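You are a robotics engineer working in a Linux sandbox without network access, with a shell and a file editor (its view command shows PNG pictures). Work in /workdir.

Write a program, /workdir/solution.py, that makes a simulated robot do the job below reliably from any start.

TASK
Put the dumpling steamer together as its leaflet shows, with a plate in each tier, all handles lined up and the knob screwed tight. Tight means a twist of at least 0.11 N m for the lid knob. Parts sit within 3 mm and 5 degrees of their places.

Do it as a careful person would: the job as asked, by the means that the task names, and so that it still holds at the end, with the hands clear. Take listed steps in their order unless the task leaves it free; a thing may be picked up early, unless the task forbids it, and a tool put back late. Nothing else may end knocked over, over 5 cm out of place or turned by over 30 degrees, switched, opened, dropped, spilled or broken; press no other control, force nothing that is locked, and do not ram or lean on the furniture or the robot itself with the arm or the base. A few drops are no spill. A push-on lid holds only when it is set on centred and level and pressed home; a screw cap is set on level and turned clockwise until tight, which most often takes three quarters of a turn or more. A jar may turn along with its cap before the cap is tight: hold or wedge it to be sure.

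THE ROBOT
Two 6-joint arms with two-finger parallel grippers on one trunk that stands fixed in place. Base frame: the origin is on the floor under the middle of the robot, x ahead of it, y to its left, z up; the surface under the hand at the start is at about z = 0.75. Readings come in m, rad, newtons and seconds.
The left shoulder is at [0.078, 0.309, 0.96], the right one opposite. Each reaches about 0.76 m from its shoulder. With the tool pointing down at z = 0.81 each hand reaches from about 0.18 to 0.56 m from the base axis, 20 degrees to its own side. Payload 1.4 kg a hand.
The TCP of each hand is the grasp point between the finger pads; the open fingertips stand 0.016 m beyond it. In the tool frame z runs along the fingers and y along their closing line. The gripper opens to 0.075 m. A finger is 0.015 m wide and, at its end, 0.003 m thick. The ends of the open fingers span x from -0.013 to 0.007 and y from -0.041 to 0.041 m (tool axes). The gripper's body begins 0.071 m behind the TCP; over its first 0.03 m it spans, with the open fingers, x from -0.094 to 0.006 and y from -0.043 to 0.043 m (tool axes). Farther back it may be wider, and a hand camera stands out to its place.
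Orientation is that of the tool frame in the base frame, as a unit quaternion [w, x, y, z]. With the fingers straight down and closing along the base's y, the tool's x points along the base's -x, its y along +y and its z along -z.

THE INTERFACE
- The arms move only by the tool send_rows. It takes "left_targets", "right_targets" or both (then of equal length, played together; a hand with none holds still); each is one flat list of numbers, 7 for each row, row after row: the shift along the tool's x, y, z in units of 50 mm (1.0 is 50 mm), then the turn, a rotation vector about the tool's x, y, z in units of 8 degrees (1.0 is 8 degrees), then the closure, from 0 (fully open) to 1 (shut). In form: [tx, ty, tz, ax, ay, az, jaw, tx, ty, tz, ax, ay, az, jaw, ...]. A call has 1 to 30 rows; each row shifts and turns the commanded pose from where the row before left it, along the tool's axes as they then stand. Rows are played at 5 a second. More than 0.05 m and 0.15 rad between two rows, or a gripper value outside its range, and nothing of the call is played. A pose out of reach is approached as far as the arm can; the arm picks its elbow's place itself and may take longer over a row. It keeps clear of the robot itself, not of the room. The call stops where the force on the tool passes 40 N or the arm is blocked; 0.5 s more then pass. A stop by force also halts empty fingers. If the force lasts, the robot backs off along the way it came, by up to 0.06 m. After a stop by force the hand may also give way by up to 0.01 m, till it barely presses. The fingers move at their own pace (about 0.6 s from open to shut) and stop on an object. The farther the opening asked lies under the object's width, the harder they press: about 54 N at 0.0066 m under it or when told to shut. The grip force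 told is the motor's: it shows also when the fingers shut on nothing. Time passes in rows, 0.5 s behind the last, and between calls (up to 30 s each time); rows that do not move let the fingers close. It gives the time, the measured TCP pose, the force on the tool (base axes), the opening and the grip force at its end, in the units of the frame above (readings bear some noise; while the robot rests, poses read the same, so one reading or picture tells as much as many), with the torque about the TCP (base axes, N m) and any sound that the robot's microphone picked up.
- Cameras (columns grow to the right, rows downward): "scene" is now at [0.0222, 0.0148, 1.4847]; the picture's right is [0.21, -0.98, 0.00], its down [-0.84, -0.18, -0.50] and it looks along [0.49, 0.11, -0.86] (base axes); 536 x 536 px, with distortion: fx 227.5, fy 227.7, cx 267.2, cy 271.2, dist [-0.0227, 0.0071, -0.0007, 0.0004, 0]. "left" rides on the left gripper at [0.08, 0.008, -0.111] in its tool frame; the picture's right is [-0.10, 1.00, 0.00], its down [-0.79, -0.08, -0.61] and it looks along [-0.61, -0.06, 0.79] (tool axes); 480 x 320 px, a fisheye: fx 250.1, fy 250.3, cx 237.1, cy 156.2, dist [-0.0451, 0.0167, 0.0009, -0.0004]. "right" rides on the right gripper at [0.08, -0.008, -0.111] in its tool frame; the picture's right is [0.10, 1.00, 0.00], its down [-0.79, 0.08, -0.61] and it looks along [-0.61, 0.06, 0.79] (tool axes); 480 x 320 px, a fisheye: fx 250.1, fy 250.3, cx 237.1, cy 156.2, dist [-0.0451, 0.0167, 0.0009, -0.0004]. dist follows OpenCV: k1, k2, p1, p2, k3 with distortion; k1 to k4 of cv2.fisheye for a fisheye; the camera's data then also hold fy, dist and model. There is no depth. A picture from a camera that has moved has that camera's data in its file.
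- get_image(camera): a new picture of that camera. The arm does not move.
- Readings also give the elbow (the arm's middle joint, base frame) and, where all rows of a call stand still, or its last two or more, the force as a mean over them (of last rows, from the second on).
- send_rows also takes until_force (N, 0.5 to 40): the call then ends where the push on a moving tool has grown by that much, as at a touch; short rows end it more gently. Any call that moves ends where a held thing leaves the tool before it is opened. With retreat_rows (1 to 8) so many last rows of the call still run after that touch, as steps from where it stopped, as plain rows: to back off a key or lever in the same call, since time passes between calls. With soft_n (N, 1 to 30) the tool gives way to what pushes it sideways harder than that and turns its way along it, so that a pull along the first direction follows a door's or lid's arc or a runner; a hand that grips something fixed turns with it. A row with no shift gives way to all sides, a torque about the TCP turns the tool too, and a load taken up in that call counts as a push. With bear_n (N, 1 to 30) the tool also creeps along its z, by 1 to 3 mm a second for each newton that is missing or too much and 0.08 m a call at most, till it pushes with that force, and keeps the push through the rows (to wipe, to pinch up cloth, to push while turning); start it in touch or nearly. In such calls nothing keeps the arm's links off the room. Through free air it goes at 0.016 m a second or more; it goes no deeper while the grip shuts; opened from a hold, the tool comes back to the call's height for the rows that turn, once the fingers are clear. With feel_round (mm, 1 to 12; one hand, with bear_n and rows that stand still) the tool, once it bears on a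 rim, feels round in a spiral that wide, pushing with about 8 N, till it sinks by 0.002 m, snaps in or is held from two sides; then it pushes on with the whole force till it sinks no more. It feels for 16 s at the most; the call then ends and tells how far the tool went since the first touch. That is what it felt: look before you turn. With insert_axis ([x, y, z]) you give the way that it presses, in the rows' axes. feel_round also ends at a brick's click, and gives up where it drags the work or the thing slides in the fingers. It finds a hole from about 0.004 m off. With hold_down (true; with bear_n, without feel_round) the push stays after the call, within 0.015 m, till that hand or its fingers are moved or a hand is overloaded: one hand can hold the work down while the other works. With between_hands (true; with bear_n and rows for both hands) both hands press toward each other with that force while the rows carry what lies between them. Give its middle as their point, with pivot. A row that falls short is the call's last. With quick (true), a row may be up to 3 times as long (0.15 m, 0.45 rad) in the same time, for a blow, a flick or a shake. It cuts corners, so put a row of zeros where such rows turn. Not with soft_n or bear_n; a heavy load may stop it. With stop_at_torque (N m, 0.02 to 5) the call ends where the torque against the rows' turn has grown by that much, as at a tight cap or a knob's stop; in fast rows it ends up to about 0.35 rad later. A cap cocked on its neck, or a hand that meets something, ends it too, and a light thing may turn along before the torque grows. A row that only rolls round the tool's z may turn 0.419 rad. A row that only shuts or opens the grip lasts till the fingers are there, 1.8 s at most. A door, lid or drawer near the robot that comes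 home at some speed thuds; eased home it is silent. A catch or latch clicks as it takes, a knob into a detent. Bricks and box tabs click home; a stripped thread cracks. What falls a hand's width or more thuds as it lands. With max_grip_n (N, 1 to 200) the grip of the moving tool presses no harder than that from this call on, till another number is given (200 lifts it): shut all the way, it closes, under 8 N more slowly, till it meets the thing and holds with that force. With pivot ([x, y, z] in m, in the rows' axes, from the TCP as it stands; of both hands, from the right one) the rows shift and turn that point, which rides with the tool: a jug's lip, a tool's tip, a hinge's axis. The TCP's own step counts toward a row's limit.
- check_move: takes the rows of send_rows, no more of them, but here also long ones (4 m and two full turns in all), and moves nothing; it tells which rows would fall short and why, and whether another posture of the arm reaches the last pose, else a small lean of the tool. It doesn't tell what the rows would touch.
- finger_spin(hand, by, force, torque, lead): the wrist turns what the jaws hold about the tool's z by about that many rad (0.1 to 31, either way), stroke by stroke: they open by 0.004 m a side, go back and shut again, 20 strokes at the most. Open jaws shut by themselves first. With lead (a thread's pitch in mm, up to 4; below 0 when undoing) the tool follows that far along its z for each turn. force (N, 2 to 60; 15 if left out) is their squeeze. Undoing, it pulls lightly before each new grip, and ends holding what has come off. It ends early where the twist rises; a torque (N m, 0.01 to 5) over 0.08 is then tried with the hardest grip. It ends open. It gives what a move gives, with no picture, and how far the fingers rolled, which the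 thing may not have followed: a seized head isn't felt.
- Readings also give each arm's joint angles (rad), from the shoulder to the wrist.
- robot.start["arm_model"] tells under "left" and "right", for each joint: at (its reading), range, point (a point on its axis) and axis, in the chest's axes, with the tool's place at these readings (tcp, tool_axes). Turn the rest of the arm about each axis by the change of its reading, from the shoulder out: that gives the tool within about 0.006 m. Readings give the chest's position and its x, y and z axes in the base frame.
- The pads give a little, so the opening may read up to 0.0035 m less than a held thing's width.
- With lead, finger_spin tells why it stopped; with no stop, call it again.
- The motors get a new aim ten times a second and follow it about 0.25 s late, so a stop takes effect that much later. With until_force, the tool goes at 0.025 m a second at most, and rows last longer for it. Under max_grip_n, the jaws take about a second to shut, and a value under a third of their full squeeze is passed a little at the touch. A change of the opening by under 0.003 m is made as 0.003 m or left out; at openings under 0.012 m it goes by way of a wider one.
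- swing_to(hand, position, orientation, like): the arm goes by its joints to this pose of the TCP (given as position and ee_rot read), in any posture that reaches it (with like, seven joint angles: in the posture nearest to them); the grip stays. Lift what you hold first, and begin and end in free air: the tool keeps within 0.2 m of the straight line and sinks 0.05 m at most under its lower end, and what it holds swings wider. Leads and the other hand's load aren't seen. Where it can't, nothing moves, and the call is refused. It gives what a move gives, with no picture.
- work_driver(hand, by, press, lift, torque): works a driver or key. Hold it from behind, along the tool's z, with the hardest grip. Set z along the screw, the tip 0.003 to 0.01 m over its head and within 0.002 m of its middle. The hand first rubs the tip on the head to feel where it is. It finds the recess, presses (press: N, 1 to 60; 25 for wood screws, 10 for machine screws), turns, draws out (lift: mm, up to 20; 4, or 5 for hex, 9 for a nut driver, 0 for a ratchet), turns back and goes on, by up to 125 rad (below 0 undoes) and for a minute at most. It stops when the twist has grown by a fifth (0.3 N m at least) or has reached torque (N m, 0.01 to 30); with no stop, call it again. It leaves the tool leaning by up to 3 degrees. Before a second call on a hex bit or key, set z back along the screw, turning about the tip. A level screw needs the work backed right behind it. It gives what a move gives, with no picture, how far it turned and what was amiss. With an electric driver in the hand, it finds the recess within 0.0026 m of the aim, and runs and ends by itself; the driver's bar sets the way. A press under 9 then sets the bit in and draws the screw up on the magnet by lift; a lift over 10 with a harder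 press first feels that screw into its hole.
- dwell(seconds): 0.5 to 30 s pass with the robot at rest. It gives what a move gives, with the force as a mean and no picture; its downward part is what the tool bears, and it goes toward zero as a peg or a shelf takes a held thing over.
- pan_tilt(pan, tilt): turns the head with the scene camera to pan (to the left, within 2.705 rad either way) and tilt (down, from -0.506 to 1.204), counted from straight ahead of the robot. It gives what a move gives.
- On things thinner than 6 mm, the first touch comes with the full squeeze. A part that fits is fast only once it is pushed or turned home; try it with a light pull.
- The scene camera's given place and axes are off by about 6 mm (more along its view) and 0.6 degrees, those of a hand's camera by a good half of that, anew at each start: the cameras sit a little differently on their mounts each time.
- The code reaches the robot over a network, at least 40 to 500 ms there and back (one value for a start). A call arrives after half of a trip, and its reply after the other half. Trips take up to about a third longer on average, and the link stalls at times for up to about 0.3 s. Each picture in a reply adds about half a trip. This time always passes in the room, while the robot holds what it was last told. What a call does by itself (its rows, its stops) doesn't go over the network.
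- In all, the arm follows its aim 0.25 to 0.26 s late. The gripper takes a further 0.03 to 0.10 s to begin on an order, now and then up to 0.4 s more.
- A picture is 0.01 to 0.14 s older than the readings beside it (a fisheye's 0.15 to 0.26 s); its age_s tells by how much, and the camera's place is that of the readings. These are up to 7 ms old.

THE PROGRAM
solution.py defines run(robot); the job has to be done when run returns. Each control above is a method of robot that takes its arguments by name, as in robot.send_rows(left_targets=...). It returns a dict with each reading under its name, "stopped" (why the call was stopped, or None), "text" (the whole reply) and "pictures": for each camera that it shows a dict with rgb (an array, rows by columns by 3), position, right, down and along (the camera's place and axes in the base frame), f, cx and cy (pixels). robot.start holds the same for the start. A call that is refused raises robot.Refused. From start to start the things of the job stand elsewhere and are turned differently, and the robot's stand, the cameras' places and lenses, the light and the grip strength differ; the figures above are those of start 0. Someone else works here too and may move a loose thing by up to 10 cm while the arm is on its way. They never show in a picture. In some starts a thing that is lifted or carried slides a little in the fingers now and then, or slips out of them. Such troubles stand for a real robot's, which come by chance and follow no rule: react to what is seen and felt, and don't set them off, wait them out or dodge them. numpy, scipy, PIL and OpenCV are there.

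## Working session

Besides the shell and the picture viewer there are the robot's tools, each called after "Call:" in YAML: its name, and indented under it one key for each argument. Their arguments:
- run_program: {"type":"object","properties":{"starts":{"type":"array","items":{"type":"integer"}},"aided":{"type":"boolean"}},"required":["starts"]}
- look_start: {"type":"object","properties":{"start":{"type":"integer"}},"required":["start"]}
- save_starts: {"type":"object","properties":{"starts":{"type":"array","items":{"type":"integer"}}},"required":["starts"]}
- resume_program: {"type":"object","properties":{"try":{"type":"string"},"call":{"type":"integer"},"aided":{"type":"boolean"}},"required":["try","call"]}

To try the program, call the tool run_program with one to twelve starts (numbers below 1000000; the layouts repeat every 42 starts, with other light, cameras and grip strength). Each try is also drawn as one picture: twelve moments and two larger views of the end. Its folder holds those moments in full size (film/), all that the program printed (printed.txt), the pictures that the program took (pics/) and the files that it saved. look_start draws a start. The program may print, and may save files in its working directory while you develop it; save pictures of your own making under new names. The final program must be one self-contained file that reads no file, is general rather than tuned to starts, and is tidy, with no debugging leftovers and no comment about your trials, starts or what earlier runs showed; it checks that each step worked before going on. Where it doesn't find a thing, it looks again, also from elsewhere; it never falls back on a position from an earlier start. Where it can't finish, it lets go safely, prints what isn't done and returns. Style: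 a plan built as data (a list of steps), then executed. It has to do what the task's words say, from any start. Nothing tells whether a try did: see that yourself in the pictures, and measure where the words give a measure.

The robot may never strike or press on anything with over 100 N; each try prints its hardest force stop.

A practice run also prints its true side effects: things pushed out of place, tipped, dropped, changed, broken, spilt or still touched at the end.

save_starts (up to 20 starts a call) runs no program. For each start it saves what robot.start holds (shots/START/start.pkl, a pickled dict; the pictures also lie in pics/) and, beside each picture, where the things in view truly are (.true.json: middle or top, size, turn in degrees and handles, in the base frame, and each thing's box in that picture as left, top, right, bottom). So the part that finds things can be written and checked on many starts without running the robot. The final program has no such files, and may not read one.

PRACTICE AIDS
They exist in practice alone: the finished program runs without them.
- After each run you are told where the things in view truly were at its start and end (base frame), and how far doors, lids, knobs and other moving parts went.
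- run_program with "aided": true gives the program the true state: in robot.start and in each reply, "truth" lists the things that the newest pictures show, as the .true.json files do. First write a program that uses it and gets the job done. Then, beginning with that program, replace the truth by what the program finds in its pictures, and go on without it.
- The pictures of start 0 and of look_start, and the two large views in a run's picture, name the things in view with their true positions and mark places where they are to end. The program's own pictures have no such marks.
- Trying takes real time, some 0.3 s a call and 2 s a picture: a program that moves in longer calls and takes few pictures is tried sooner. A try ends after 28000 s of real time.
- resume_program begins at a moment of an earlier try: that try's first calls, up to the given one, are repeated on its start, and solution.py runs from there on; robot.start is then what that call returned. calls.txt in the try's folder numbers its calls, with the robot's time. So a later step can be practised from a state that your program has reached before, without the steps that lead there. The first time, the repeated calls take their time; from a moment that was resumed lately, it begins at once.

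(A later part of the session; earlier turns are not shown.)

```bash
cd /workdir; ls; wc -l src/*; cat src/a_geo.py src/b_shapes.py
```

```text
dev
pics
runs
shots
solution.py
src
start0
  107 src/a_geo.py
   91 src/b_shapes.py
  316 src/c_vision.py
  115 src/d_scene.py
  108 src/e_arm.py
   97 src/g_plan.py
  834 total
import itertools
from dataclasses import dataclass, field
from functools import cached_property, lru_cache

import cv2
import numpy as np
from scipy.spatial.transform import Rotation

MM = 1e-3
DEG = np.pi / 180
UP = np.array([0., 0., 1.])


# ---------------------------------------------------------------- geometry

def rot(vector):
    return Rotation.from_rotvec(vector).as_matrix()


def rotvec(R):
    return Rotation.from_matrix(R).as_rotvec()


def frame(p=(0, 0, 0), R=np.eye(3)):
    T = np.eye(4)
    T[:3, :3], T[:3, 3] = R, p
    return T


def level(p, yaw=0.):
    return frame(p, rot(UP * yaw))


def inverse(T):
    return frame(-T[:3, :3].T @ T[:3, 3], T[:3, :3].T)


def apply(T, points):
    """Points carried by a frame, or by each of several frames."""
    return np.asarray(points) @ np.swapaxes(T[..., :3, :3], -1, -2) + (T[:3, 3] if T.ndim == 2 else T[..., None, :3, 3])


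def shifted(T, step):
    T = T.copy()
    T[..., :3, 3] += step
    return T


def turned(T, vector, centre):
    R = rot(vector)
    return frame(centre + R @ (T[:3, 3] - centre), R @ T[:3, :3])


def between(A, B, shares):
    """Frames on the straight way from A to B."""
    shares = np.asarray(shares, float)[:, None]
    T = np.tile(A, (len(shares), 1, 1))
    T[:, :3, :3] = rot(shares * rotvec(B[:3, :3] @ A[:3, :3].T)) @ A[:3, :3]
    return shifted(T, shares * (B - A)[:3, 3])


def gap(A, B):
    """The distance and the angle between two frames."""
    return np.linalg.norm((B - A)[:3, 3]), np.arccos(np.clip(((A[:3, :3] * B[:3, :3]).sum() - 1) / 2, -1, 1))


def unit(v):
    return v / (np.linalg.norm(v, axis=-1, keepdims=True) + 1e-12)


def heading(angle):
    return np.array([np.cos(angle), np.sin(angle), 0.])


def yaw_of(T):
    return np.arctan2(T[1, 0] - T[0, 1], T[0, 0] + T[1, 1])


def tilt_of(T):
    return np.arccos(np.clip(T[2, 2], -1, 1))


def wrap(angle, period=2 * np.pi):
    return (angle + period / 2) % period - period / 2


def apart(A, B):
    """Level distance between two frames."""
    return np.linalg.norm(A[:2, 3] - B[:2, 3])


def ring(r, z, n=72):
    a = np.arange(n) * 2 * np.pi / n
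    return np.stack([r * np.cos(a), r * np.sin(a), np.full(n, z)], -1)


def lathe(profile, n=32):
    """Points of a turned body; the profile is (radius, height) in mm."""
    return np.vstack([ring(r, z, n) for r, z in profile]) * MM


def rounded_box(centre, half, radius):
    """Points of a box with rounded edges, given in mm."""
    corners = np.array(list(itertools.product((-1, 1), repeat=3)))
    bulge = unit(np.array(list(itertools.product((0, .5, 1), repeat=3)))[1:])
    points = corners[:, None] * (np.array(half) - radius + radius * bulge)
    return (points.reshape(-1, 3) + centre) * MM


# ---------------------------------------------------------------- the parts

@dataclass
class Shape:
    """A part about the middle of its underside: z is its axis, x runs through its handles."""
    radius: float
    height: float
    solid: list                                  # rings that it fills: inner and outer radius, from, to
    rings: list = field(default_factory=list)    # visible circles: radius, height, half thickness, weight
    walls: list = field(default_factory=list)    # tubes: radius, from, to
    discs: list = field(default_factory=list)    # flat rings: inner radius, outer radius, height
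    blacks: list = field(default_factory=list)   # convex black bodies, as points
    steels: list = field(default_factory=list)   # convex bright bodies that only hide others
    lines: list = field(default_factory=list)    # borders of black faces, as chains of points
    handle_z: float = 0.

    @cached_property
    def surface(self):
        points = [lathe([(outer, low), (outer, high)], 24 if outer > 20 else 8) for _, outer, low, high in self.solid]
        if self.handle_z:
            points += [rounded_box((side * 86, 0, self.handle_z / MM), (8, 18, 5), 0)[::26] for side in (1, -1)]
        return np.vstack(points)

    def distance(self, points):
        """How far points in the part's frame lie outside it; below zero they lie within."""
        x, y, z = np.moveaxis(points / MM, -1, 0)
        r = np.hypot(x, y)
        boxes = [(np.maximum(inner - r, r - outer) if inner else r - outer, np.maximum(low - z, z - high))
                 for inner, outer, low, high in self.solid]
        if self.handle_z:
            boxes.append((np.abs(np.abs(x) - 83) - 11, np.abs(y) - 18, np.abs(z - self.handle_z / MM) - 5))
        return np.min([np.linalg.norm(np.maximum(box, 0), axis=0) + np.minimum(np.max(box, 0), 0) for box in boxes], 0) * MM


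def handles(z):
    return dict(handle_z=z * MM,
                blacks=[rounded_box((side * 85.9, 0, z), (8.1, 17.7, 5), 3.4) for side in (1, -1)],
                steels=[rounded_box((side * 75.5, 0, z), (4.5, 12, 2.5), .3) for side in (1, -1)])


SHAPES = {
    'pot': Shape(72 * MM, 70 * MM, [(69, 72, 0, 70), (0, 72, 0, 3)],
                 rings=[(71, 69.6, .85, 1), (72, 1.8, 0, .4)],
                 walls=[(71, 0, 67)], discs=[(0, 70, 2)], **handles(55.1)),
    'tier': Shape(72 * MM, 52 * MM, [(69, 72, 10, 52), (61, 68, 0, 13)],
                  rings=[(71, 51.7, .85, 1), (61.8, 12.9, 0, .6), (69.2, 13.8, 0, .4), (71.8, 9.4, 0, .4), (61.8, 0, 0, .5)],
                  walls=[(71, 11, 49), (65, 1, 11)], discs=[(63, 71, 12)], **handles(39.4)),
    'lid': Shape(72 * MM, 44 * MM, [(0, 72, 10, 17), (0, 68, 0, 10), (0, 62, 0, 23), (0, 48, 0, 28), (0, 30, 0, 32), (0, 3, 0, 44)],
                 rings=[(72, 11.9, 0, 1)],
                 walls=[(66.5, 1, 10)], discs=[(0, 71, 11), (0, 60, 18), (0, 45, 24), (0, 25, 29)], **handles(15.1)),
    'plate': Shape(67 * MM, 25 * MM, [(0, 67, 0, 3), (0, 8, 0, 25)],
                   rings=[(67, 2.6, 0, 1), (62.2, 2, 0, .5)], discs=[(0, 66, 1)],
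                   blacks=[lathe([(8.1, 20.6), (8.1, 25.1)]), lathe([(6.8, 4), (6.8, 20.6)])]),
    'knob': Shape(16 * MM, 24 * MM, [(0, 16, 15, 24), (0, 11, 0, 15)],
                  blacks=[lathe([(15.7, 15.6), (15.7, 22.4), (8, 24)]), lathe([(10.9, 0), (10.9, 15.6)])]),
}

# The border of an open finger as its hand's camera sees it, in the tool's frame.
FINGER_BORDER = np.array([(-41, 38.2, -31), (-29.8, 38.3, -13.3), (-15.6, 37.3, 1.9), (-3.6, 37.4, 15.6),
                          (4.9, 37.9, 16.7), (6, 40.2, 16.9), (5.9, 45.2, -9.8), (6.2, 50, -22.8), (5.6, 60.9, -47)]) * MM
SHAPES['fingers'] = Shape(0, 0, [], lines=[FINGER_BORDER, FINGER_BORDER[::-1] * [1, -1, 1]])

# Sections of a finger from its tip back: z, x from, x to, thickness (mm).
FINGER = [(16.5, -4, 6, 3), (2, -16, 6, 5.5), (-10, -27, 6, 8), (-23, -36, 6, 12.5), (-47, -52, 6, 24), (-71, -62, 6, 26)]
BODY = rounded_box((-44, 0, -86), (50, 45, 15), 0)
RACK = rounded_box((0, 0, -70), (6, 45, 10), 0)
WRIST = np.array([-44, 0, -166]) * MM
OPEN = 75 * MM


def finger_pieces(opening):
    for side in (1, -1):
        for piece in (FINGER[:3], FINGER[2:5], FINGER[4:]):
            yield np.array([(x, side * (opening / 2 / MM + y), z)
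                            for z, x0, x1, thick in piece for x in (x0, x1) for y in (0, thick)]) * MM


@dataclass(eq=False)
class Part:
    kind: str
    T: np.ndarray

    @property
    def shape(self):
        return SHAPES[self.kind]

    @property
    def p(self):
        return self.T[:3, 3]
```

```bash
cd /workdir; cat src/c_vision.py src/d_scene.py
```

```text
# ---------------------------------------------------------------- pictures

class View:
    """One picture and its camera; T is the camera's frame and is corrected by fitting."""

    def __init__(self, picture):
        u, _, v = np.linalg.svd(np.array([picture[k] for k in ('right', 'down', 'along')], float).T)
        self.T = frame(picture['position'], u @ v)
        self.f = np.array([picture['f'], picture['fy']])
        self.c = np.array([picture['cx'], picture['cy']])
        self.k = picture['dist']
        self.fisheye = picture['model'] == 'fisheye'
        self.rgb = picture['rgb']
        self.grey = cv2.GaussianBlur(self.rgb.astype(np.float32).mean(2), (0, 0), .6)
        self.bright = cv2.GaussianBlur(self.grey, (0, 0), 2) + .25 * np.median(self.grey)
        self.slope = np.dstack([cv2.Scharr(self.grey, -1, 1, 0), cv2.Scharr(self.grey, -1, 0, 1)]) / 32
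        self.noise = np.percentile(np.abs(self.slope), 40) * 1.6
        self.open = np.zeros(self.grey.shape, np.uint8)
        self.open[3:-3, 3:-3] = 1
        if self.fisheye:
            rows, columns = np.indices(self.grey.shape)
            self.open[np.hypot(columns - self.c[0], rows - self.c[1]) > 252] = 0
        self.pivot = np.zeros(3)
        self.sigma = np.array([6 * MM] * 3 + [.6 * DEG] * 3)

    def lens(self, X):
        """Pixels of points given in the camera's frame."""
        k = self.k
        if self.fisheye:
            r = np.hypot(X[..., 0], X[..., 1]) + 1e-12
            t = np.arctan2(r, X[..., 2])
            t2 = t * t
            return X[..., :2] * (t * (1 + t2 * (k[0] + t2 * (k[1] + t2 * (k[2] + t2 * k[3])))) / r)[..., None] * self.f + self.c
        depth = np.maximum(X[..., 2], .01)
        x, y = X[..., 0] / depth, X[..., 1] / depth
        r2 = x * x + y * y
        g = 1 + r2 * (k[0] + r2 * (k[1] + r2 * k[4]))
        return np.stack([x * g + 2 * k[2] * x * y + k[3] * (r2 + 2 * x * x),
                         y * g + k[2] * (r2 + 2 * y * y) + 2 * k[3] * x * y], -1) * self.f + self.c

    def project(self, points):
        return self.lens((points - self.T[:3, 3]) @ self.T[:3, :3])

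    def shows(self, pixels):
        return sample(self.open, pixels, cv2.INTER_NEAREST) > 0

    def blank(self, points, margin):
        """Leaves out the part of the picture that a convex body covers."""
        border = Outline(points, self.T[:3, 3])
        pixels = self.project(np.vstack([border.loop, border.samples(60)[0]]))
        hull = cv2.convexHull(np.clip(pixels, -2000, 2000).round().astype(np.int32))
        cv2.fillConvexPoly(self.open, hull, 0)
        cv2.polylines(self.open, [hull], True, 0, 2 * margin)

    def blank_gripper(self, T, opening, margin):
        for points in (*finger_pieces(opening), BODY, RACK):
            self.blank(apply(T, points), margin)

    @cached_property
    def edge_maps(self):
        """Softened edge strength for 16 directions of the normal; first of steel edges, then of black ones."""
        maps = []
        for black in (False, True):
            for k in range(16 if black else 8):
                c, s, _ = heading(k * np.pi / 8)
                across = self.slope @ np.float32([c, s])
                edge = self.strength(across if black else np.abs(across), self.slope @ np.float32([-s, c]), self.bright, black)
                edge = cv2.dilate(np.float32(edge * self.open), np.ones((3, 3)))
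                maps.append((cv2.GaussianBlur(edge, (0, 0), 1.5) - .7 * cv2.blur(edge, (25, 25))) * self.open)
        return np.array(maps[:8] + maps)

    def strength(self, across, along, bright, black):
        contrast = (across - .7 * np.abs(along) - self.noise) / (bright + 1)
        return np.clip(np.where(black, (contrast - .02) / .07, contrast / .03), 0, 1)


def sample(image, pixels, how=cv2.INTER_LINEAR):
    """The image's values at pixels of any array shape."""
    flat = np.asarray(pixels, np.float32).reshape(-1, 2)
    n = len(flat)
    grid = np.zeros((n // 1024 + 1, 1024, 2), np.float32)
    grid.reshape(-1, 2)[:n] = flat
    values = cv2.remap(image, grid, None, how).reshape(-1, *image.shape[2:])[:n]
    return values.reshape(pixels.shape[:-1] + image.shape[2:])


class Outline:
    """The silhouette of a convex body, seen from a point."""

    def __init__(self, points, eye):
        self.eye, self.middle = eye, points.mean(0)
        w = unit(self.middle - eye)
        u = unit(np.cross(w, [.6, .64, .48]))
        self.axes = np.array([u, np.cross(w, u), w])
        flat = self.flatten(points)
        order = cv2.convexHull((flat * 1e3).astype(np.float32), returnPoints=False)[:, 0]
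        self.loop, self.flat = points[np.r_[order, order[0]]], flat[np.r_[order, order[0]]]

    def flatten(self, points):
        X = (points - self.eye) @ self.axes.T
        return X[:, :2] / np.maximum(X[:, 2:], 1e-3)

    def covers(self, points, margin):
        sides = unit(np.diff(self.flat, axis=0))
        normals = np.stack([sides[:, 1], -sides[:, 0]], -1)
        return (self.flatten(points) @ normals.T - (self.flat[:-1] * normals).sum(1)).max(1) < margin

    def hides(self, points, margin):
        return self.covers(points, margin) & ((points - self.middle) @ self.axes[2] > 0)

    def samples(self, n):
        """Evenly spaced points and the steps between them, such that the outside lies on the left."""
        way = np.r_[0, np.cumsum(np.linalg.norm(np.diff(self.flat, axis=0), axis=1))]
        at = (np.arange(n)[:, None] + [0, -.2, .2]) % n * way[-1] / n
        X = np.stack([np.interp(at, way, self.loop[:, i]) for i in range(3)], -1)
        return X[:, 0], (X[:, 2] - X[:, 1]) * 2.5


class Sight:
    """One part as seen from one point, in the part's own frame."""

    def __init__(self, part, eye):
        self.part, self.into = part, inverse(part.T)
        self.eye = apply(self.into, eye)
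        self.blacks = [Outline(b, self.eye) for b in part.shape.blacks]
        self.steels = [Outline(b, self.eye) for b in part.shape.steels]

    def hides(self, points, margin, but=None):
        eye, rays = self.eye, points - self.eye
        end = 1 - 3 * MM / np.linalg.norm(rays, axis=1)
        hidden = np.zeros(len(points), bool)
        a, b = (rays[:, :2] ** 2).sum(1) + 1e-12, rays[:, :2] @ eye[:2]
        for r, low, high in np.array(self.part.shape.walls) * MM:
            square = b * b - a * (eye[:2] @ eye[:2] - r * r)
            for sign in (-1, 1):
                t = (sign * np.sqrt(np.abs(square)) - b) / a
                z = eye[2] + t * rays[:, 2]
                hidden |= (square > 0) & (t > 0) & (t < end) & (z > low) & (z < high)
        for inner, outer, z in np.array(self.part.shape.discs) * MM:
            t = (z - eye[2]) / (rays[:, 2] + 1e-12)
            r = np.linalg.norm(eye[:2] + t[:, None] * rays[:, :2], axis=1)
            hidden |= (t > 0) & (t < end) & (r > inner) & (r < outer)
        for body in self.blacks:
            if body is not but:
                hidden |= body.hides(points, margin) if but is None else body.covers(points, margin)
        for body in self.steels:
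            hidden |= body.hides(points, 0) if but is None else body.covers(points, margin)
        return hidden

    def edges(self, margin):
        """Rows of point (3), step to the next point (3), weight, black or not and group; in the room's frame."""
        shape, out = self.part.shape, []

        def add(points, steps, weight, body=None):
            rows = np.c_[points, steps, np.tile([weight, body is not None, len(out)], (len(points), 1))]
            out.append(rows[~self.hides(points, margin, body)])

        for r, z, bead, weight in shape.rings:
            points = ring(r, z) * MM
            steps, rays = np.cross(UP, points) * 2 * np.pi / len(points), points - self.eye
            aside = unit(np.cross(steps, rays)) * np.maximum(bead * MM, .6 * margin * np.linalg.norm(rays, axis=1))[:, None]
            for side in ((1, -1) if bead else (0,)):
                add(points + side * aside, steps, weight)
        for body in self.blacks:
            add(*body.samples(32), 1.5, body)
        for chain in shape.lines:
            for start, step in zip(chain, np.diff(chain, axis=0)):
                n = int(np.linalg.norm(step) / (3 * MM)) + 1
                add(start + (np.arange(n)[:, None] + .5) * step / n, np.tile(step / n, (n, 1)), 1.5, chain)
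        for r, low, high in np.array(shape.walls[:1]) * MM:
            away = np.linalg.norm(self.eye[:2])
            if away > 1.1 * r and high - low > 20 * MM:
                heights = np.arange(low + 3 * MM, high - 2 * MM, 5 * MM)
                for sign in (-1, 1):
                    side = heading(np.arctan2(self.eye[1], self.eye[0]) + sign * np.arccos(shape.radius / away))
                    add(side * shape.radius + heights[:, None] * UP, np.tile(UP * 5 * MM, (len(heights), 1)), .7)
        rows = np.vstack(out)
        rows[:, :3], rows[:, 3:6] = apply(self.part.T, rows[:, :3]), rows[:, 3:6] @ self.part.T[:3, :3].T
        return rows


class Edges:
    """The edges of one part that a view should show."""

    def __init__(self, view, sight, others, masked=True):
        margin = 1.5 / view.f[0]
        rows = sight.edges(margin)
        for other in others:
            if other is not sight and len(rows):
                rows = rows[~other.hides(apply(other.into, rows[:, :3]), margin)]
        pixels = view.project(rows[:, :3])
        if masked:
            keep = view.shows(pixels)
            rows, pixels = rows[keep], pixels[keep]
        steps = (view.project(rows[:, :3] + rows[:, 3:6] * .1) - pixels) * 10
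        self.view, self.points, self.pixels, self.along = view, rows[:, :3], pixels, unit(steps)
        self.normal = np.stack([self.along[:, 1], -self.along[:, 0]], -1)
        self.length = np.linalg.norm(steps, axis=1)
        self.weight = rows[:, 6] * np.minimum(self.length / 4, 1)
        self.black, self.group = rows[:, 7] > 0, rows[:, 8]

    def match(self, spread):
        """For each point: how far the picture's edge lies along its normal, and how sure that is (0 to 1)."""
        view = self.view
        offsets = np.arange(-2.5 * spread - .5, 2.5 * spread + .6, .5)
        line = self.pixels[:, None] + self.normal[:, None] * offsets[:, None]
        reach = self.along[:, None] * np.minimum(self.length * .35, 2.5)[:, None, None]
        slope = sum(sample(view.slope, line + s * reach) for s in (-1, 0, 1)) / 3
        across = (slope * self.normal[:, None]).sum(-1)
        across = np.where(self.black[:, None], across, np.abs(across))
        strength = view.strength(across, (slope * self.along[:, None]).sum(-1), sample(view.bright, line), self.black[:, None])
        before, here, after = across[:, :-2], across[:, 1:-1], across[:, 2:]
        peak = (here > before) & (here >= after) & view.shows(line[:, 1:-1])
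        where = offsets[1:-1] + peak * .25 * (before - after) / np.minimum(before - 2 * here + after, -1e-6)
        belief = peak * strength[:, 1:-1] * np.exp(-.5 * (where / spread) ** 2)
        pull = belief ** 2
        return (pull * where).sum(1) / (pull.sum(1) + 1e-9), belief.max(1, initial=0)

    def sensitivity(self):
        """Pixels along the normal for each metre that a point moves."""
        moved = self.view.project(self.points[:, None] + np.eye(3) * 1e-5)
        return ((moved - self.pixels[:, None]) * self.normal[:, None]).sum(-1) * 1e5


def edges_of(view, parts, around=(), masked=True):
    sights = [Sight(part, view.T[:3, 3]) for part in [*parts, *around]]
    return [Edges(view, sight, sights, masked) for sight in sights[:len(parts)]]


def refine(views, groups, spreads, around=(), priors=None):
    """Corrects cameras and parts together, so that the models' edges meet those in the pictures.

    groups: (parts, sigma) for each set of parts that moves as one; sigma tells how far it may lie from
    where it is believed: three shifts and three turns in the room's axes. priors: the believed frames,
    if they are not the present ones. Returns the covariance of all corrections."""
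    parts = [part for members, _ in groups for part in members]
    owner = [len(views) + g for g, (members, _) in enumerate(groups) for _ in members]
    bodies = [[view] for view in views] + [members for members, _ in groups]
    pivots = [view.pivot for view in views] + [np.zeros(3)] * len(groups)
    priors = priors or [members[0].T for members in bodies]
    firmness = 1 / np.concatenate([view.sigma for view in views] + [sigma for _, sigma in groups]) ** 2
    for spread in spreads:
        centres = [apply(members[0].T, pivot) for members, pivot in zip(bodies, pivots)]
        strayed = np.concatenate([np.r_[centre - apply(prior, pivot), rotvec(members[0].T[:3, :3] @ prior[:3, :3].T)]
                                  for members, centre, prior, pivot in zip(bodies, centres, priors, pivots)])
        H, g = np.diag(firmness), -firmness * strayed
        for v, view in enumerate(views):
            for edges, b in zip(edges_of(view, parts, around), owner):
                offset, belief = edges.match(spread)
                G = edges.sensitivity()
                J = np.zeros((len(G), len(g)))
                for body, sign in ((v, -1), (b, 1)):
                    J[:, 6 * body:6 * body + 6] = sign * np.c_[G, np.cross(edges.points - centres[body], G)]
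                weight = edges.weight * belief / (spread * spread + 1)
                H += J.T @ (J * weight[:, None])
                g += J.T @ (offset * weight)
        for members, centre, step in zip(bodies, centres, np.linalg.solve(H, g).reshape(-1, 6)):
            for member in members:
                member.T = shifted(turned(member.T, step[3:], centre), step[:3])
    return np.linalg.inv(H)


def support(view, parts, around=(), spread=.8):
    """For each part: the weight of its edges that the picture confirms and that it should show; steel, black."""
    out = []
    for edges in edges_of(view, parts, around):
        found = edges.match(spread)[1] * edges.weight
        out.append([[found[which].sum(), edges.weight[which].sum()] for which in (~edges.black, edges.black)])
    return np.array(out)


def search(view, parts, around, reach, count):
    """The best few frames of the camera for these parts, among all that are turned by up to `reach`."""
    found = edges_of(view, parts, around, masked=False)
    points, normal, black, weight = (np.concatenate([getattr(e, name) for e in found])
                                     for name in ('points', 'normal', 'black', 'weight'))
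    layer = np.round(np.arctan2(normal[:, 1], normal[:, 0]) * 8 / np.pi).astype(int) % 16 + 16 * black
    eye, gaze = view.T[:3, 3], unit(points.mean(0) - view.T[:3, 3])
    side = unit(np.cross(gaze, view.T[:3, 1]))
    steps = np.arange(-reach, reach + 1e-9, 3 / view.f[0])
    turns = rot((steps[:, None, None] * side + steps[:, None] * np.cross(gaze, side)).reshape(-1, 3)) @ view.T[:3, :3]
    nearer = np.array([-8, 0, 8]) * MM
    scores = []
    for shift in nearer:
        pixels = view.lens((points - eye - gaze * shift) @ turns).round().astype(int)
        columns, rows = np.clip(pixels, 0, np.array(view.grey.shape[::-1]) - 1).transpose(2, 0, 1)
        scores.append(view.edge_maps[layer, rows, columns] @ weight)
    best, depth = np.max(scores, 0), np.argmax(scores, 0)
    grid = np.float32(best.reshape(len(steps), -1))
    peaks = np.flatnonzero(grid >= cv2.dilate(grid, np.ones((3, 3))))
    return [frame(eye + gaze * nearer[depth[i]], turns[i]) for i in peaks[np.argsort(-best[peaks])][:count]]


def quality(found):
    """From the sums of `support`: the share of a part's edges that were seen; black edges must not be missing."""
    (steel, steel_due), (black, black_due) = found
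    return (steel + black - .5 * (black_due - black)) / (steel_due + black_due + 8)


def locate(view, parts, sigma, around=(), reach=9 * DEG, count=4):
    """Finds parts that stand as one in a view and corrects them and the camera. Returns the fit's quality."""
    bodies = [view, *parts]
    before = [body.T for body in bodies]
    fits = []
    for start in [view.T] + (search(view, parts, around, reach, count) if reach else []):
        for body, T in zip(bodies, [start] + before[1:]):
            body.T = T
        refine([view], [(parts, sigma)], (4, 3, 2, 1.5, 1.2, 1), around, before[:2])
        fits.append((quality(support(view, parts, around).sum(0)), [body.T for body in bodies]))
    score, frames = max(fits, key=lambda fit: fit[0])
    for body, T in zip(bodies, frames):
        body.T = T
    refine([view], [(parts, sigma)], (1.5, 1, 1), around, before[:2])
    return quality(support(view, parts, around).sum(0))


# ---------------------------------------------------------------- finding the parts from the head

TABLE = .75
BOARD = 8 * MM
CELL = 2.5 * MM
GRID = np.stack(np.meshgrid(np.arange(.05, .86, CELL), np.arange(-.56, .86, CELL), indexing='ij'), -1)
FIXED = np.full(6, 1e-6)


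def spread_of(shift, lift, tilt, yaw):
    """How far a part may lie from where it is believed: mm sideways, mm up or down, degrees, degrees."""
    return np.array([shift * MM, shift * MM, lift * MM, tilt * DEG, tilt * DEG, yaw * DEG]) + 1e-6


def from_above(view, image, z):
    """The image as a map of the level plane at height z."""
    return sample(image, view.project(np.dstack([GRID, np.full(GRID.shape[:2], z)])))


def darkness(view):
    """How much darker small spots are than their surroundings, from 0 to 1."""
    ground = cv2.morphologyEx(view.grey, cv2.MORPH_CLOSE, cv2.getStructuringElement(cv2.MORPH_ELLIPSE, (21, 21)))
    return np.clip(((ground - view.grey) / (ground + 5) - .2) / .3, 0, 1) * view.open


def colourless(view):
    """A map of where the view shows nothing coloured: the kit, its boards and the table are all grey."""
    colour = np.log(from_above(view, cv2.GaussianBlur(np.float32(view.rgb), (0, 0), 2), TABLE) + 10)
    colour -= colour.mean(2, keepdims=True)
    return np.linalg.norm(colour - np.median(colour, (0, 1)), axis=2) < .16


def proposals(view, kind, z, count):
    """Frames at which a part of this kind may stand with its underside at height z, the likeliest first."""
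    shape = SHAPES[kind]

    def at(image, offset):
        return np.roll(image, -np.round(offset[:2] / CELL).astype(int), (0, 1))

    dark = from_above(view, darkness(view), z + (shape.handle_z or .7 * shape.height))
    yaw = np.zeros(dark.shape)
    if kind == 'knob':
        shade = np.log(from_above(view, view.grey, z + .7 * shape.height) + 5)
        inside = np.max([at(shade, d) for d in np.vstack([ring(.009, 0, 8), ring(.004, 0, 4)])], 0)
        score = np.percentile([at(shade, d) for d in ring(.026, 0, 16)], 25, 0) - inside
        score = score * (cv2.blur(dark, (5, 5)) > .3)
    else:
        radius, height = np.array(shape.rings[0][:2]) * MM
        slope = np.dstack(np.gradient(np.log(from_above(view, view.grey, z + height) + 20)))
        score = 0
        for d in ring(1, 0, 36):
            edge = np.clip((np.abs(slope @ d[:2]) - .7 * np.abs(slope @ [-d[1], d[0]])) / .04, 0, 1)
            edge = cv2.GaussianBlur(edge, (0, 0), 1.3) - .6 * cv2.blur(edge, (15, 15))
            score = score + at(edge, d * radius) / 24
        dark = cv2.GaussianBlur(dark, (0, 0), 1.7)
        if shape.handle_z:
            yaws = np.arange(0, 2 * np.pi, 4 * DEG)
            pairs = np.array([.65 * at(dark, heading(a) * .086) + .35 * at(dark, heading(a) * -.086) for a in yaws])
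            dark, yaw = pairs.max(0) - .7 * pairs.mean(0), yaws[pairs.argmax(0)]
        score = score + .7 * dark
    score = np.float32(score * colourless(view))
    peaks = np.argwhere((score >= cv2.dilate(score, np.ones((15, 15)))) & (score > .1)
                        & (GRID[..., 0] > .13) & (GRID[..., 0] < .78))
    peaks = peaks[np.argsort(-score[tuple(peaks.T)])][:count]
    return [level([*GRID[i, j], z], yaw[i, j]) for i, j in peaks]


def settle(view, parts, sigma, around=()):
    """Fits parts that stand as one to a view whose camera stays as it is. Returns the fit's quality."""
    loose, view.sigma = view.sigma, FIXED
    refine([view], [(parts, sigma)], (3, 2, 1.5, 1, 1), around)
    view.sigma = loose
    return quality(support(view, parts, around).sum(0))


def candidates(view, kind, around=(), heights=(TABLE + BOARD / 2,)):
    """(quality, part) for the places where this kind of part may lie, level or leaning; the best first."""
    found = []
    for T in (T for z in heights for T in proposals(view, kind, z, 9)):
        fits = []
        for lean in [np.zeros(3), *ring(6 * DEG, 0, 4)][:1 if kind == 'pot' else 5]:
            part = Part(kind, turned(T, lean, T[:3, 3] + UP * part_middle(kind)))
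            fits.append((settle(view, [part], spread_of(8, 3, 2.5, 8), around) - .03 * lean.any(), part))
            if fits[0][0] < .2:
                break
        found.append(max(fits, key=lambda fit: fit[0]))
    return sorted(found, key=lambda fit: -fit[0])


def part_middle(kind):
    return SHAPES[kind].height * .75


def best_set(options, wanted, gap=.11):
    """One candidate for each wanted kind, none overlapping another, with the highest quality in all."""
    least = .38
    choices = []
    for kind in sorted(set(wanted)):
        good = [fit for fit in options[kind] if fit[0] > least][:wanted.count(kind) + 3]
        choices.append([c for n in range(wanted.count(kind) + 1) for c in itertools.combinations(good, n)])
    sets = [()]
    for choice in choices:
        sets = [have + more for have in sets for more in choice
                if all(a is b or apart(a[1].T, b[1].T) > gap for a in have + more for b in more)]
    return [part for _, part in max(sets, key=lambda fits: sum(q - least for q, _ in fits))]


def knob_places(view, around):
    """Black spots of the knob's size that belong to none of the parts around, the likeliest first."""
    taken = [apply(part.T, body.mean(0)) for part in around for body in part.shape.blacks]
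    taken = view.project(np.array(taken).reshape(-1, 3))
    return [Part('knob', T) for T in proposals(view, 'knob', TABLE + BOARD / 2, 30) if T[0, 3] < .72
            and np.linalg.norm(taken - view.project(T[:3, 3] + UP * .017), axis=1).min(initial=99) > 6]
```

```bash
cd /workdir; cat src/e_arm.py src/g_plan.py; cat dev/vt.py
```

```text
# ---------------------------------------------------------------- reach and room of an arm

SIGN = {'left': 1, 'right': -1}
JOINT_LOW = np.array([-2.58, -1.535, .035, -1.535, .035, -2.059])
JOINT_HIGH = np.array([3.02, 2.059, 3.054, 1.535, 3.106, 2.059])
DOWN = np.diag([-1., 1., -1.])
WALL_Y = -.48


def tool(p, yaw, tilt):
    """A tool frame whose fingers point down, leaning by `tilt` toward the heading `yaw`, and close level."""
    return frame(p, rot(UP * yaw) @ rot([0, -tilt, 0]) @ DOWN)


def posture(side, T):
    """For tool frames: the least room (rad) that any joint has left, and points along the forearm."""
    sign, R = SIGN[side], T[..., :3, :3]
    base = np.array([.06, .3 * sign, .96])
    wrist = T[..., :3, 3] + R @ WRIST - base
    swing = np.arctan2(wrist[..., 1], wrist[..., 0])
    out = np.stack([np.cos(swing), np.sin(swing), 0 * swing], -1)
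    axes = np.stack([out, np.cross(UP, out), 0 * out + UP], -2) @ R @ DOWN
    pitch = np.arctan2(axes[..., 0, 2], axes[..., 2, 2])
    ahead = np.hypot(wrist[..., 0], wrist[..., 1]) - .02 + .074 * np.sin(pitch)
    above = wrist[..., 2] + .074 * np.cos(pitch)
    upper, lower = .264, np.hypot(.245, .06)
    stretch = (ahead ** 2 + above ** 2 - upper ** 2 - lower ** 2) / (2 * upper * lower)
    bend = np.arccos(np.clip(stretch, -1, 1))
    shoulder = np.arctan2(ahead, above) - np.arctan2(lower * np.sin(bend), upper + lower * np.cos(bend))
    elbow = bend + np.arctan2(.06, .245)
    angles = np.stack([-sign * swing, shoulder, elbow, pitch - shoulder - elbow + np.pi,
                       np.pi / 2 - sign * np.arcsin(np.clip(axes[..., 1, 2], -1, 1)),
                       sign * np.arctan2(axes[..., 1, 0], axes[..., 1, 1])], -1)
    room = np.minimum(np.minimum(angles - JOINT_LOW, JOINT_HIGH - angles).min(-1), (bend - .3) / 2 + np.minimum(1 - stretch, 0))
    at_elbow = out * (.02 + upper * np.sin(shoulder))[..., None] + UP * (upper * np.cos(shoulder))[..., None]
    at_wrist = out * (.02 + ahead)[..., None] + UP * above[..., None]
    return room, base + np.stack([at_elbow + (at_wrist - at_elbow) * share for share in (0, .25, .5, .75, 1)], -2)


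@lru_cache
def hand_balls(opening_mm):
    """The hand as balls in the tool's frame: x, y, z, radius."""
    sections = np.array(FINGER)[::-1]
    balls = [(x, 0 + y, -86, 20) for x in (-78, -44, -10) for y in (-28, 28)]
    balls += [(-44, 0, -125, 38), (-44, 0, -166, 42), (80, 0, -111, 24), (92, 0, -127, 20), (40, 0, -115, 14)]
    for z in (16.5, 12, 7, 2, -4, -10, -17, -24, -35, -47, -59, -71):
        x0, x1, thick = (np.interp(z, sections[:, 0], sections[:, i]) for i in (1, 2, 3))
        balls += [(x, side * (opening_mm / 2 + y), z, 0)
                  for side in (1, -1) for x in np.linspace(x0, x1, 3) for y in (0, thick)]
    return np.array(balls) * MM


def clearance(side, frames, opening, parts, load=None, floor=TABLE + BOARD, balls=None):
    """For each tool frame: how far hand, forearm and load stay from the parts, the table, the wall and given balls."""
    own = hand_balls(round(opening / MM))
    if load is not None:
        own = np.vstack([own, np.c_[load, np.zeros(len(load))]])
    points = np.concatenate([apply(frames, own[:, :3]), posture(side, frames)[1]], 1)
    radii = np.r_[own[:, 3], [.045] * 5]
    room = np.minimum(points[..., 2] - floor, points[..., 1] - WALL_Y) - radii
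    for part in parts:
        near = np.linalg.norm(points - part.p - UP * .03, axis=-1) - radii < .14
        if near.any():
            distance = part.shape.distance(apply(inverse(part.T), points[near])) - np.broadcast_to(radii, near.shape)[near]
            room[near] = np.minimum(room[near], distance)
    if balls is not None:
        room = np.minimum(room, (np.linalg.norm(points[:, :, None] - balls[:, :3], axis=-1) - balls[:, 3]).min(-1) - radii)
    return room.min(1)


def sweep(way, step=.012, turn=5 * DEG):
    """Frames close together along a way of frames."""
    out = [way[0][None]]
    for A, B in zip(way, way[1:]):
        n = int(np.max(np.divide(gap(A, B), (step, turn)))) + 1
        out.append(between(A, B, np.arange(1, n + 1) / n))
    return np.concatenate(out)


def route(side, start, goal, room_at, wanted=.02):
    """The shortest of many tried ways from start to goal that is in reach and keeps clear, or None."""
    ends = np.array([start, goal])
    reach, (room_start, room_goal) = min(.04, posture(side, ends)[0].min() - .02), room_at(ends)
    random = np.random.default_rng(0)
    tries = [(np.array([0, 0, up]), np.array([0, 0, up + rise]), 0, 1)
             for rise in [(start - goal)[2, 3]] for up in max(0, -rise) + np.arange(0, .16, .02)]
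    for size in np.linspace(.02, .2, 250):
        a, b = random.normal(0, size / 2, (2, 3)) + UP * size / 2
        tries.append((a, b, *np.sort(random.choice([0, 0, .3, .7, 1, 1], 2))))
    ways = []
    for a, b, *shares in tries:
        vias = between(start, goal, shares)
        vias[:, :3, 3] = start[:3, 3] + a, goal[:3, 3] + b
        way = np.array([start, *vias, goal])
        ways.append((np.linalg.norm(np.diff(way[:, :3, 3], axis=0), axis=1).sum() + vias[:, 2, 3].max(), way))
    for way in [ends] + [way for _, way in sorted(ways, key=lambda way: way[0])]:
        if posture(side, way)[0].min() < reach:
            continue
        frames = sweep(way)
        if posture(side, frames)[0].min() < reach:
            continue
        from_start, from_goal = (np.linalg.norm(frames[:, :3, 3] - T[:3, 3], axis=1) for T in ends)
        least = np.minimum(wanted, np.minimum(room_start + from_start / 4, room_goal + from_goal / 4) - 2 * MM)
        if all((room_at(frames[k::4]) >= least[k::4]).all() for k in range(min(4, len(frames)))):
            return list(way[1:])
    return None


# ---------------------------------------------------------------- choosing grips

SEAT = {'tier': 10 * MM, 'lid': 10 * MM, 'plate': 39 * MM, 'knob': 8 * MM}    # how deep each part sinks into its place
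LEAN = {'tier': 6 * DEG, 'lid': 6 * DEG, 'plate': 9 * DEG, 'knob': 0}         # how it leans while it is brought in
WIDTH = {'tier': 3 * MM, 'lid': 5 * MM, 'plate': 14.5 * MM, 'knob': 31 * MM}  # between the fingers
OPENING = {'tier': 22 * MM, 'lid': 26 * MM, 'plate': 40 * MM, 'knob': 54 * MM}
SQUEEZE = {'tier': 200, 'lid': 200, 'plate': 40, 'knob': 25}
FINGERTIPS = np.array([(-4, 0, 16.5), (6, 0, 16.5)]) * MM


@lru_cache
def grips(kind):
    """Tool frames in the part's frame, and a cost for each. A tier is held by its wall, the others by their middle."""
    tip_z = {'tier': 31, 'lid': 34, 'plate': 8, 'knob': 11.5}[kind] * MM
    frames, costs = [], []
    for yaw, tilt in itertools.product(np.arange(0, 360, 10) * DEG, np.arange(0, 46, 5) * DEG):
        T = tool((0, 0, 0), yaw, tilt)
        pad = apply(T, np.array([-1.5, 0, 9]) * MM)
        T[:3, 3] = -pad[0], -pad[1], tip_z - apply(T, FINGERTIPS)[:, 2].min()
        for side in (1, -1) if kind == 'tier' else (0,):
            frames.append(shifted(T, side * 70.5 * MM * heading(yaw + np.pi / 2)))
            costs.append(((tilt - 15 * DEG) / (25 * DEG)) ** 2)
    return np.array(frames), np.array(costs)


def back_off(T, height):
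    """A tool frame raised by `height`, and drawn back half as far as its fingers lean."""
    return shifted(T, height * (UP - .5 * T[..., :3, 2] * [1, 1, 0]))


def strain(side, frames):
    """A cost for tool frames that grows toward the end of the arm's reach."""
    room = posture(side, frames)[0]
    return np.where(room < .07, np.inf, (np.maximum(.35 - room, 0) / .18) ** 2)


def low_side(kind, grip):
    """The level direction, in the part's frame, of the edge that enters first: at the fingers or toward the wrist."""
    return unit((grip[..., :3, 3] if kind == 'tier' else grip[..., :3, 0] - grip[..., :3, 2]) * [1, 1, 0])


def leaning(kind, grip, share=1.):
    """The part's frame, tipped about its entering edge, in its level frame."""
    low = low_side(kind, grip)
    R = rot(np.cross(UP, low) * LEAN[kind] * share)
    T = np.tile(np.eye(4), R.shape[:-2] + (1, 1))
    T[..., :3, :3], T[..., :3, 3] = R, .068 * (low - (R @ low[..., None])[..., 0])
    return T


@dataclass
class Transfer:
    side: str
    part: Part
    grip: np.ndarray
    goal: np.ndarray
    final: bool
    cost: float


def pick_frames(T, grip):
    at = T @ grip
    return np.stack([at, back_off(at, .012), back_off(at, .025), back_off(at, .055), shifted(at, UP * .03)], -3)


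def place_frames(kind, T, grip, final):
    at = T @ grip
    entry = shifted(T @ leaning(kind, grip) @ grip, UP * (SEAT[kind] + .015)) if final else shifted(at, UP * .03)
    return np.stack([at, back_off(at, .012), back_off(at, .025), back_off(at, .05), entry], -3)


def has_room(side, kind, T, frames, others, margin):
    """Whether the open hand fits at these frames, beside the part at T and the others."""
    return (clearance(side, frames, OPENING[kind], others).min() > margin
            and clearance(side, frames, OPENING[kind], [Part(kind, T)], floor=0).min() > (5 * MM if kind == 'tier' else 0))


def transfers(part, goals, final, others, sides=tuple(SIGN), margin=5 * MM, limit=np.inf):
    """Ways to carry a part to one of these frames with one grip, the easiest first."""
    frames, costs = grips(part.kind)
    goals, found = np.array(goals), []
    for side in sides:
        cost = costs + strain(side, pick_frames(part.T, frames)).max(-1)
        index = np.flatnonzero(cost < limit)
        if len(index):
            at_goal = place_frames(part.kind, goals[:, None], frames[index], final)
            total = cost[index] + strain(side, at_goal).max(-1)
            total += .1 * np.linalg.norm(at_goal[..., 0, :3, 1] - (part.T @ frames[index])[:, :3, 1], axis=-1)
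            found += [(total[g, i], side, index[i], g) for g, i in np.argwhere(total < limit)]
    fits = {}
    for cost, side, i, g in sorted(found)[:1500]:
        if (side, i) not in fits:
            fits[side, i] = has_room(side, part.kind, part.T, pick_frames(part.T, frames[i]), others, margin)
        if fits[side, i] and has_room(side, part.kind, goals[g], place_frames(part.kind, goals[g], frames[i], final)[:4], others, margin):
            yield Transfer(side, part, frames[i], goals[g], final, cost)
import sys,pickle,glob,json
for f in sorted(glob.glob('/workdir/src/[a-eg]_*.py')): exec(open(f).read())
np.set_printoptions(precision=2, suppress=True, linewidth=200)
KIND={'steamer pot':'pot','steamer tier':'tier','steamer lid':'lid','perforated plate':'plate','lid knob':'knob'}
def true_parts(things):
    out=[]
    for t in things:
        if t['name'] in KIND:
            k=KIND[t['name']]; p=Part(k,level(np.array(t['centre'])-UP*SHAPES[k].height/2,t['yaw']*DEG)); p.tilt=t['tilt']; out.append(p)
    return out
def pics(run):
    L=pickle.load(open(sorted(glob.glob(f'/workdir/runs/{run}*'))[0]+'/log.pkl','rb')); out=[]; last={}
    for t,r in L:
        last={**last,**r}
        for c,p in r.get('pictures',{}).items(): out.append((t,c,p,last))
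    return out
def draw(view,parts,around=(),sc=3,box=None,spread=.8):
    im=cv2.resize((255*(view.rgb[...,::-1]/255.)**.8).astype(np.uint8),None,fx=sc,fy=sc,interpolation=cv2.INTER_CUBIC)
    m=cv2.resize(view.open,None,fx=sc,fy=sc,interpolation=cv2.INTER_NEAREST); im[cv2.Canny(m*255,50,100)>0]=(255,128,0)
    for e in edges_of(view,parts,around):
        o,b=e.match(spread)
        for q,a,bb in zip(e.pixels,e.along,b):
            q=(q+.5)*sc-.5; cv2.line(im,tuple(((q-a*sc*.6)*16).astype(int)),tuple(((q+a*sc*.6)*16).astype(int)),(0,255,0) if bb>.4 else (0,0,255),1,cv2.LINE_AA,4)
    return np.ascontiguousarray(im[::-1,::-1]) if view.fisheye else im
def mont(ims,cols,name='/tmp/a.png'):
    ims=list(ims)
    while len(ims)%cols: ims.append(ims[0]*0)
    cv2.imwrite(name,np.vstack([np.hstack(ims[i:i+cols]) for i in range(0,len(ims),cols)]))
def quat_R(q): return Rotation.from_quat([q[1],q[2],q[3],q[0]]).as_matrix()
def toolT(r,h): return frame(r[h+'_position'],quat_R(r[h+'_ee_rot']))
MOUNT={'right':frame([.0804,-.0079,-.1106],rot([-0.53357,-0.48381,1.41545]))}
_F=np.diag([1.,-1,1,1]); MOUNT['left']=_F@MOUNT['right']@np.diag([-1.,1,1,1])
def calib(pic,h,spreads=(10,8,6,4,3,2,1.5,1,1)):
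    v=View(pic); v.T=MOUNT[h].copy(); v.sigma=np.array([4*MM]*3+[.4*DEG]*3); f=Part('fingers',np.eye(4))
    refine([v],[([f],np.full(6,1e-6))],spreads); s=support(v,[f])[0,1]
    return v,f,s[0]/s[1]
def hand_view(pic,T,w,mount):
    v=View(pic); v.T=T@mount; v.blank_gripper(T,w,2); v.pivot=apply(inverse(mount),WRIST); v.sigma=np.array([5*MM]*3+[3*DEG]*3); v.mount=mount; return v
def load_set(kind):
    out=[]
    for p,T,w,m,Tv,k,Tp,ar,q in pickle.load(open('/tmp/set.pkl','rb')):
        if k==kind:
            v=hand_view(p,T,w,m); v.T=Tv; out.append((v,Part(k,Tp),[Part(*x) for x in ar]))
    return out
```

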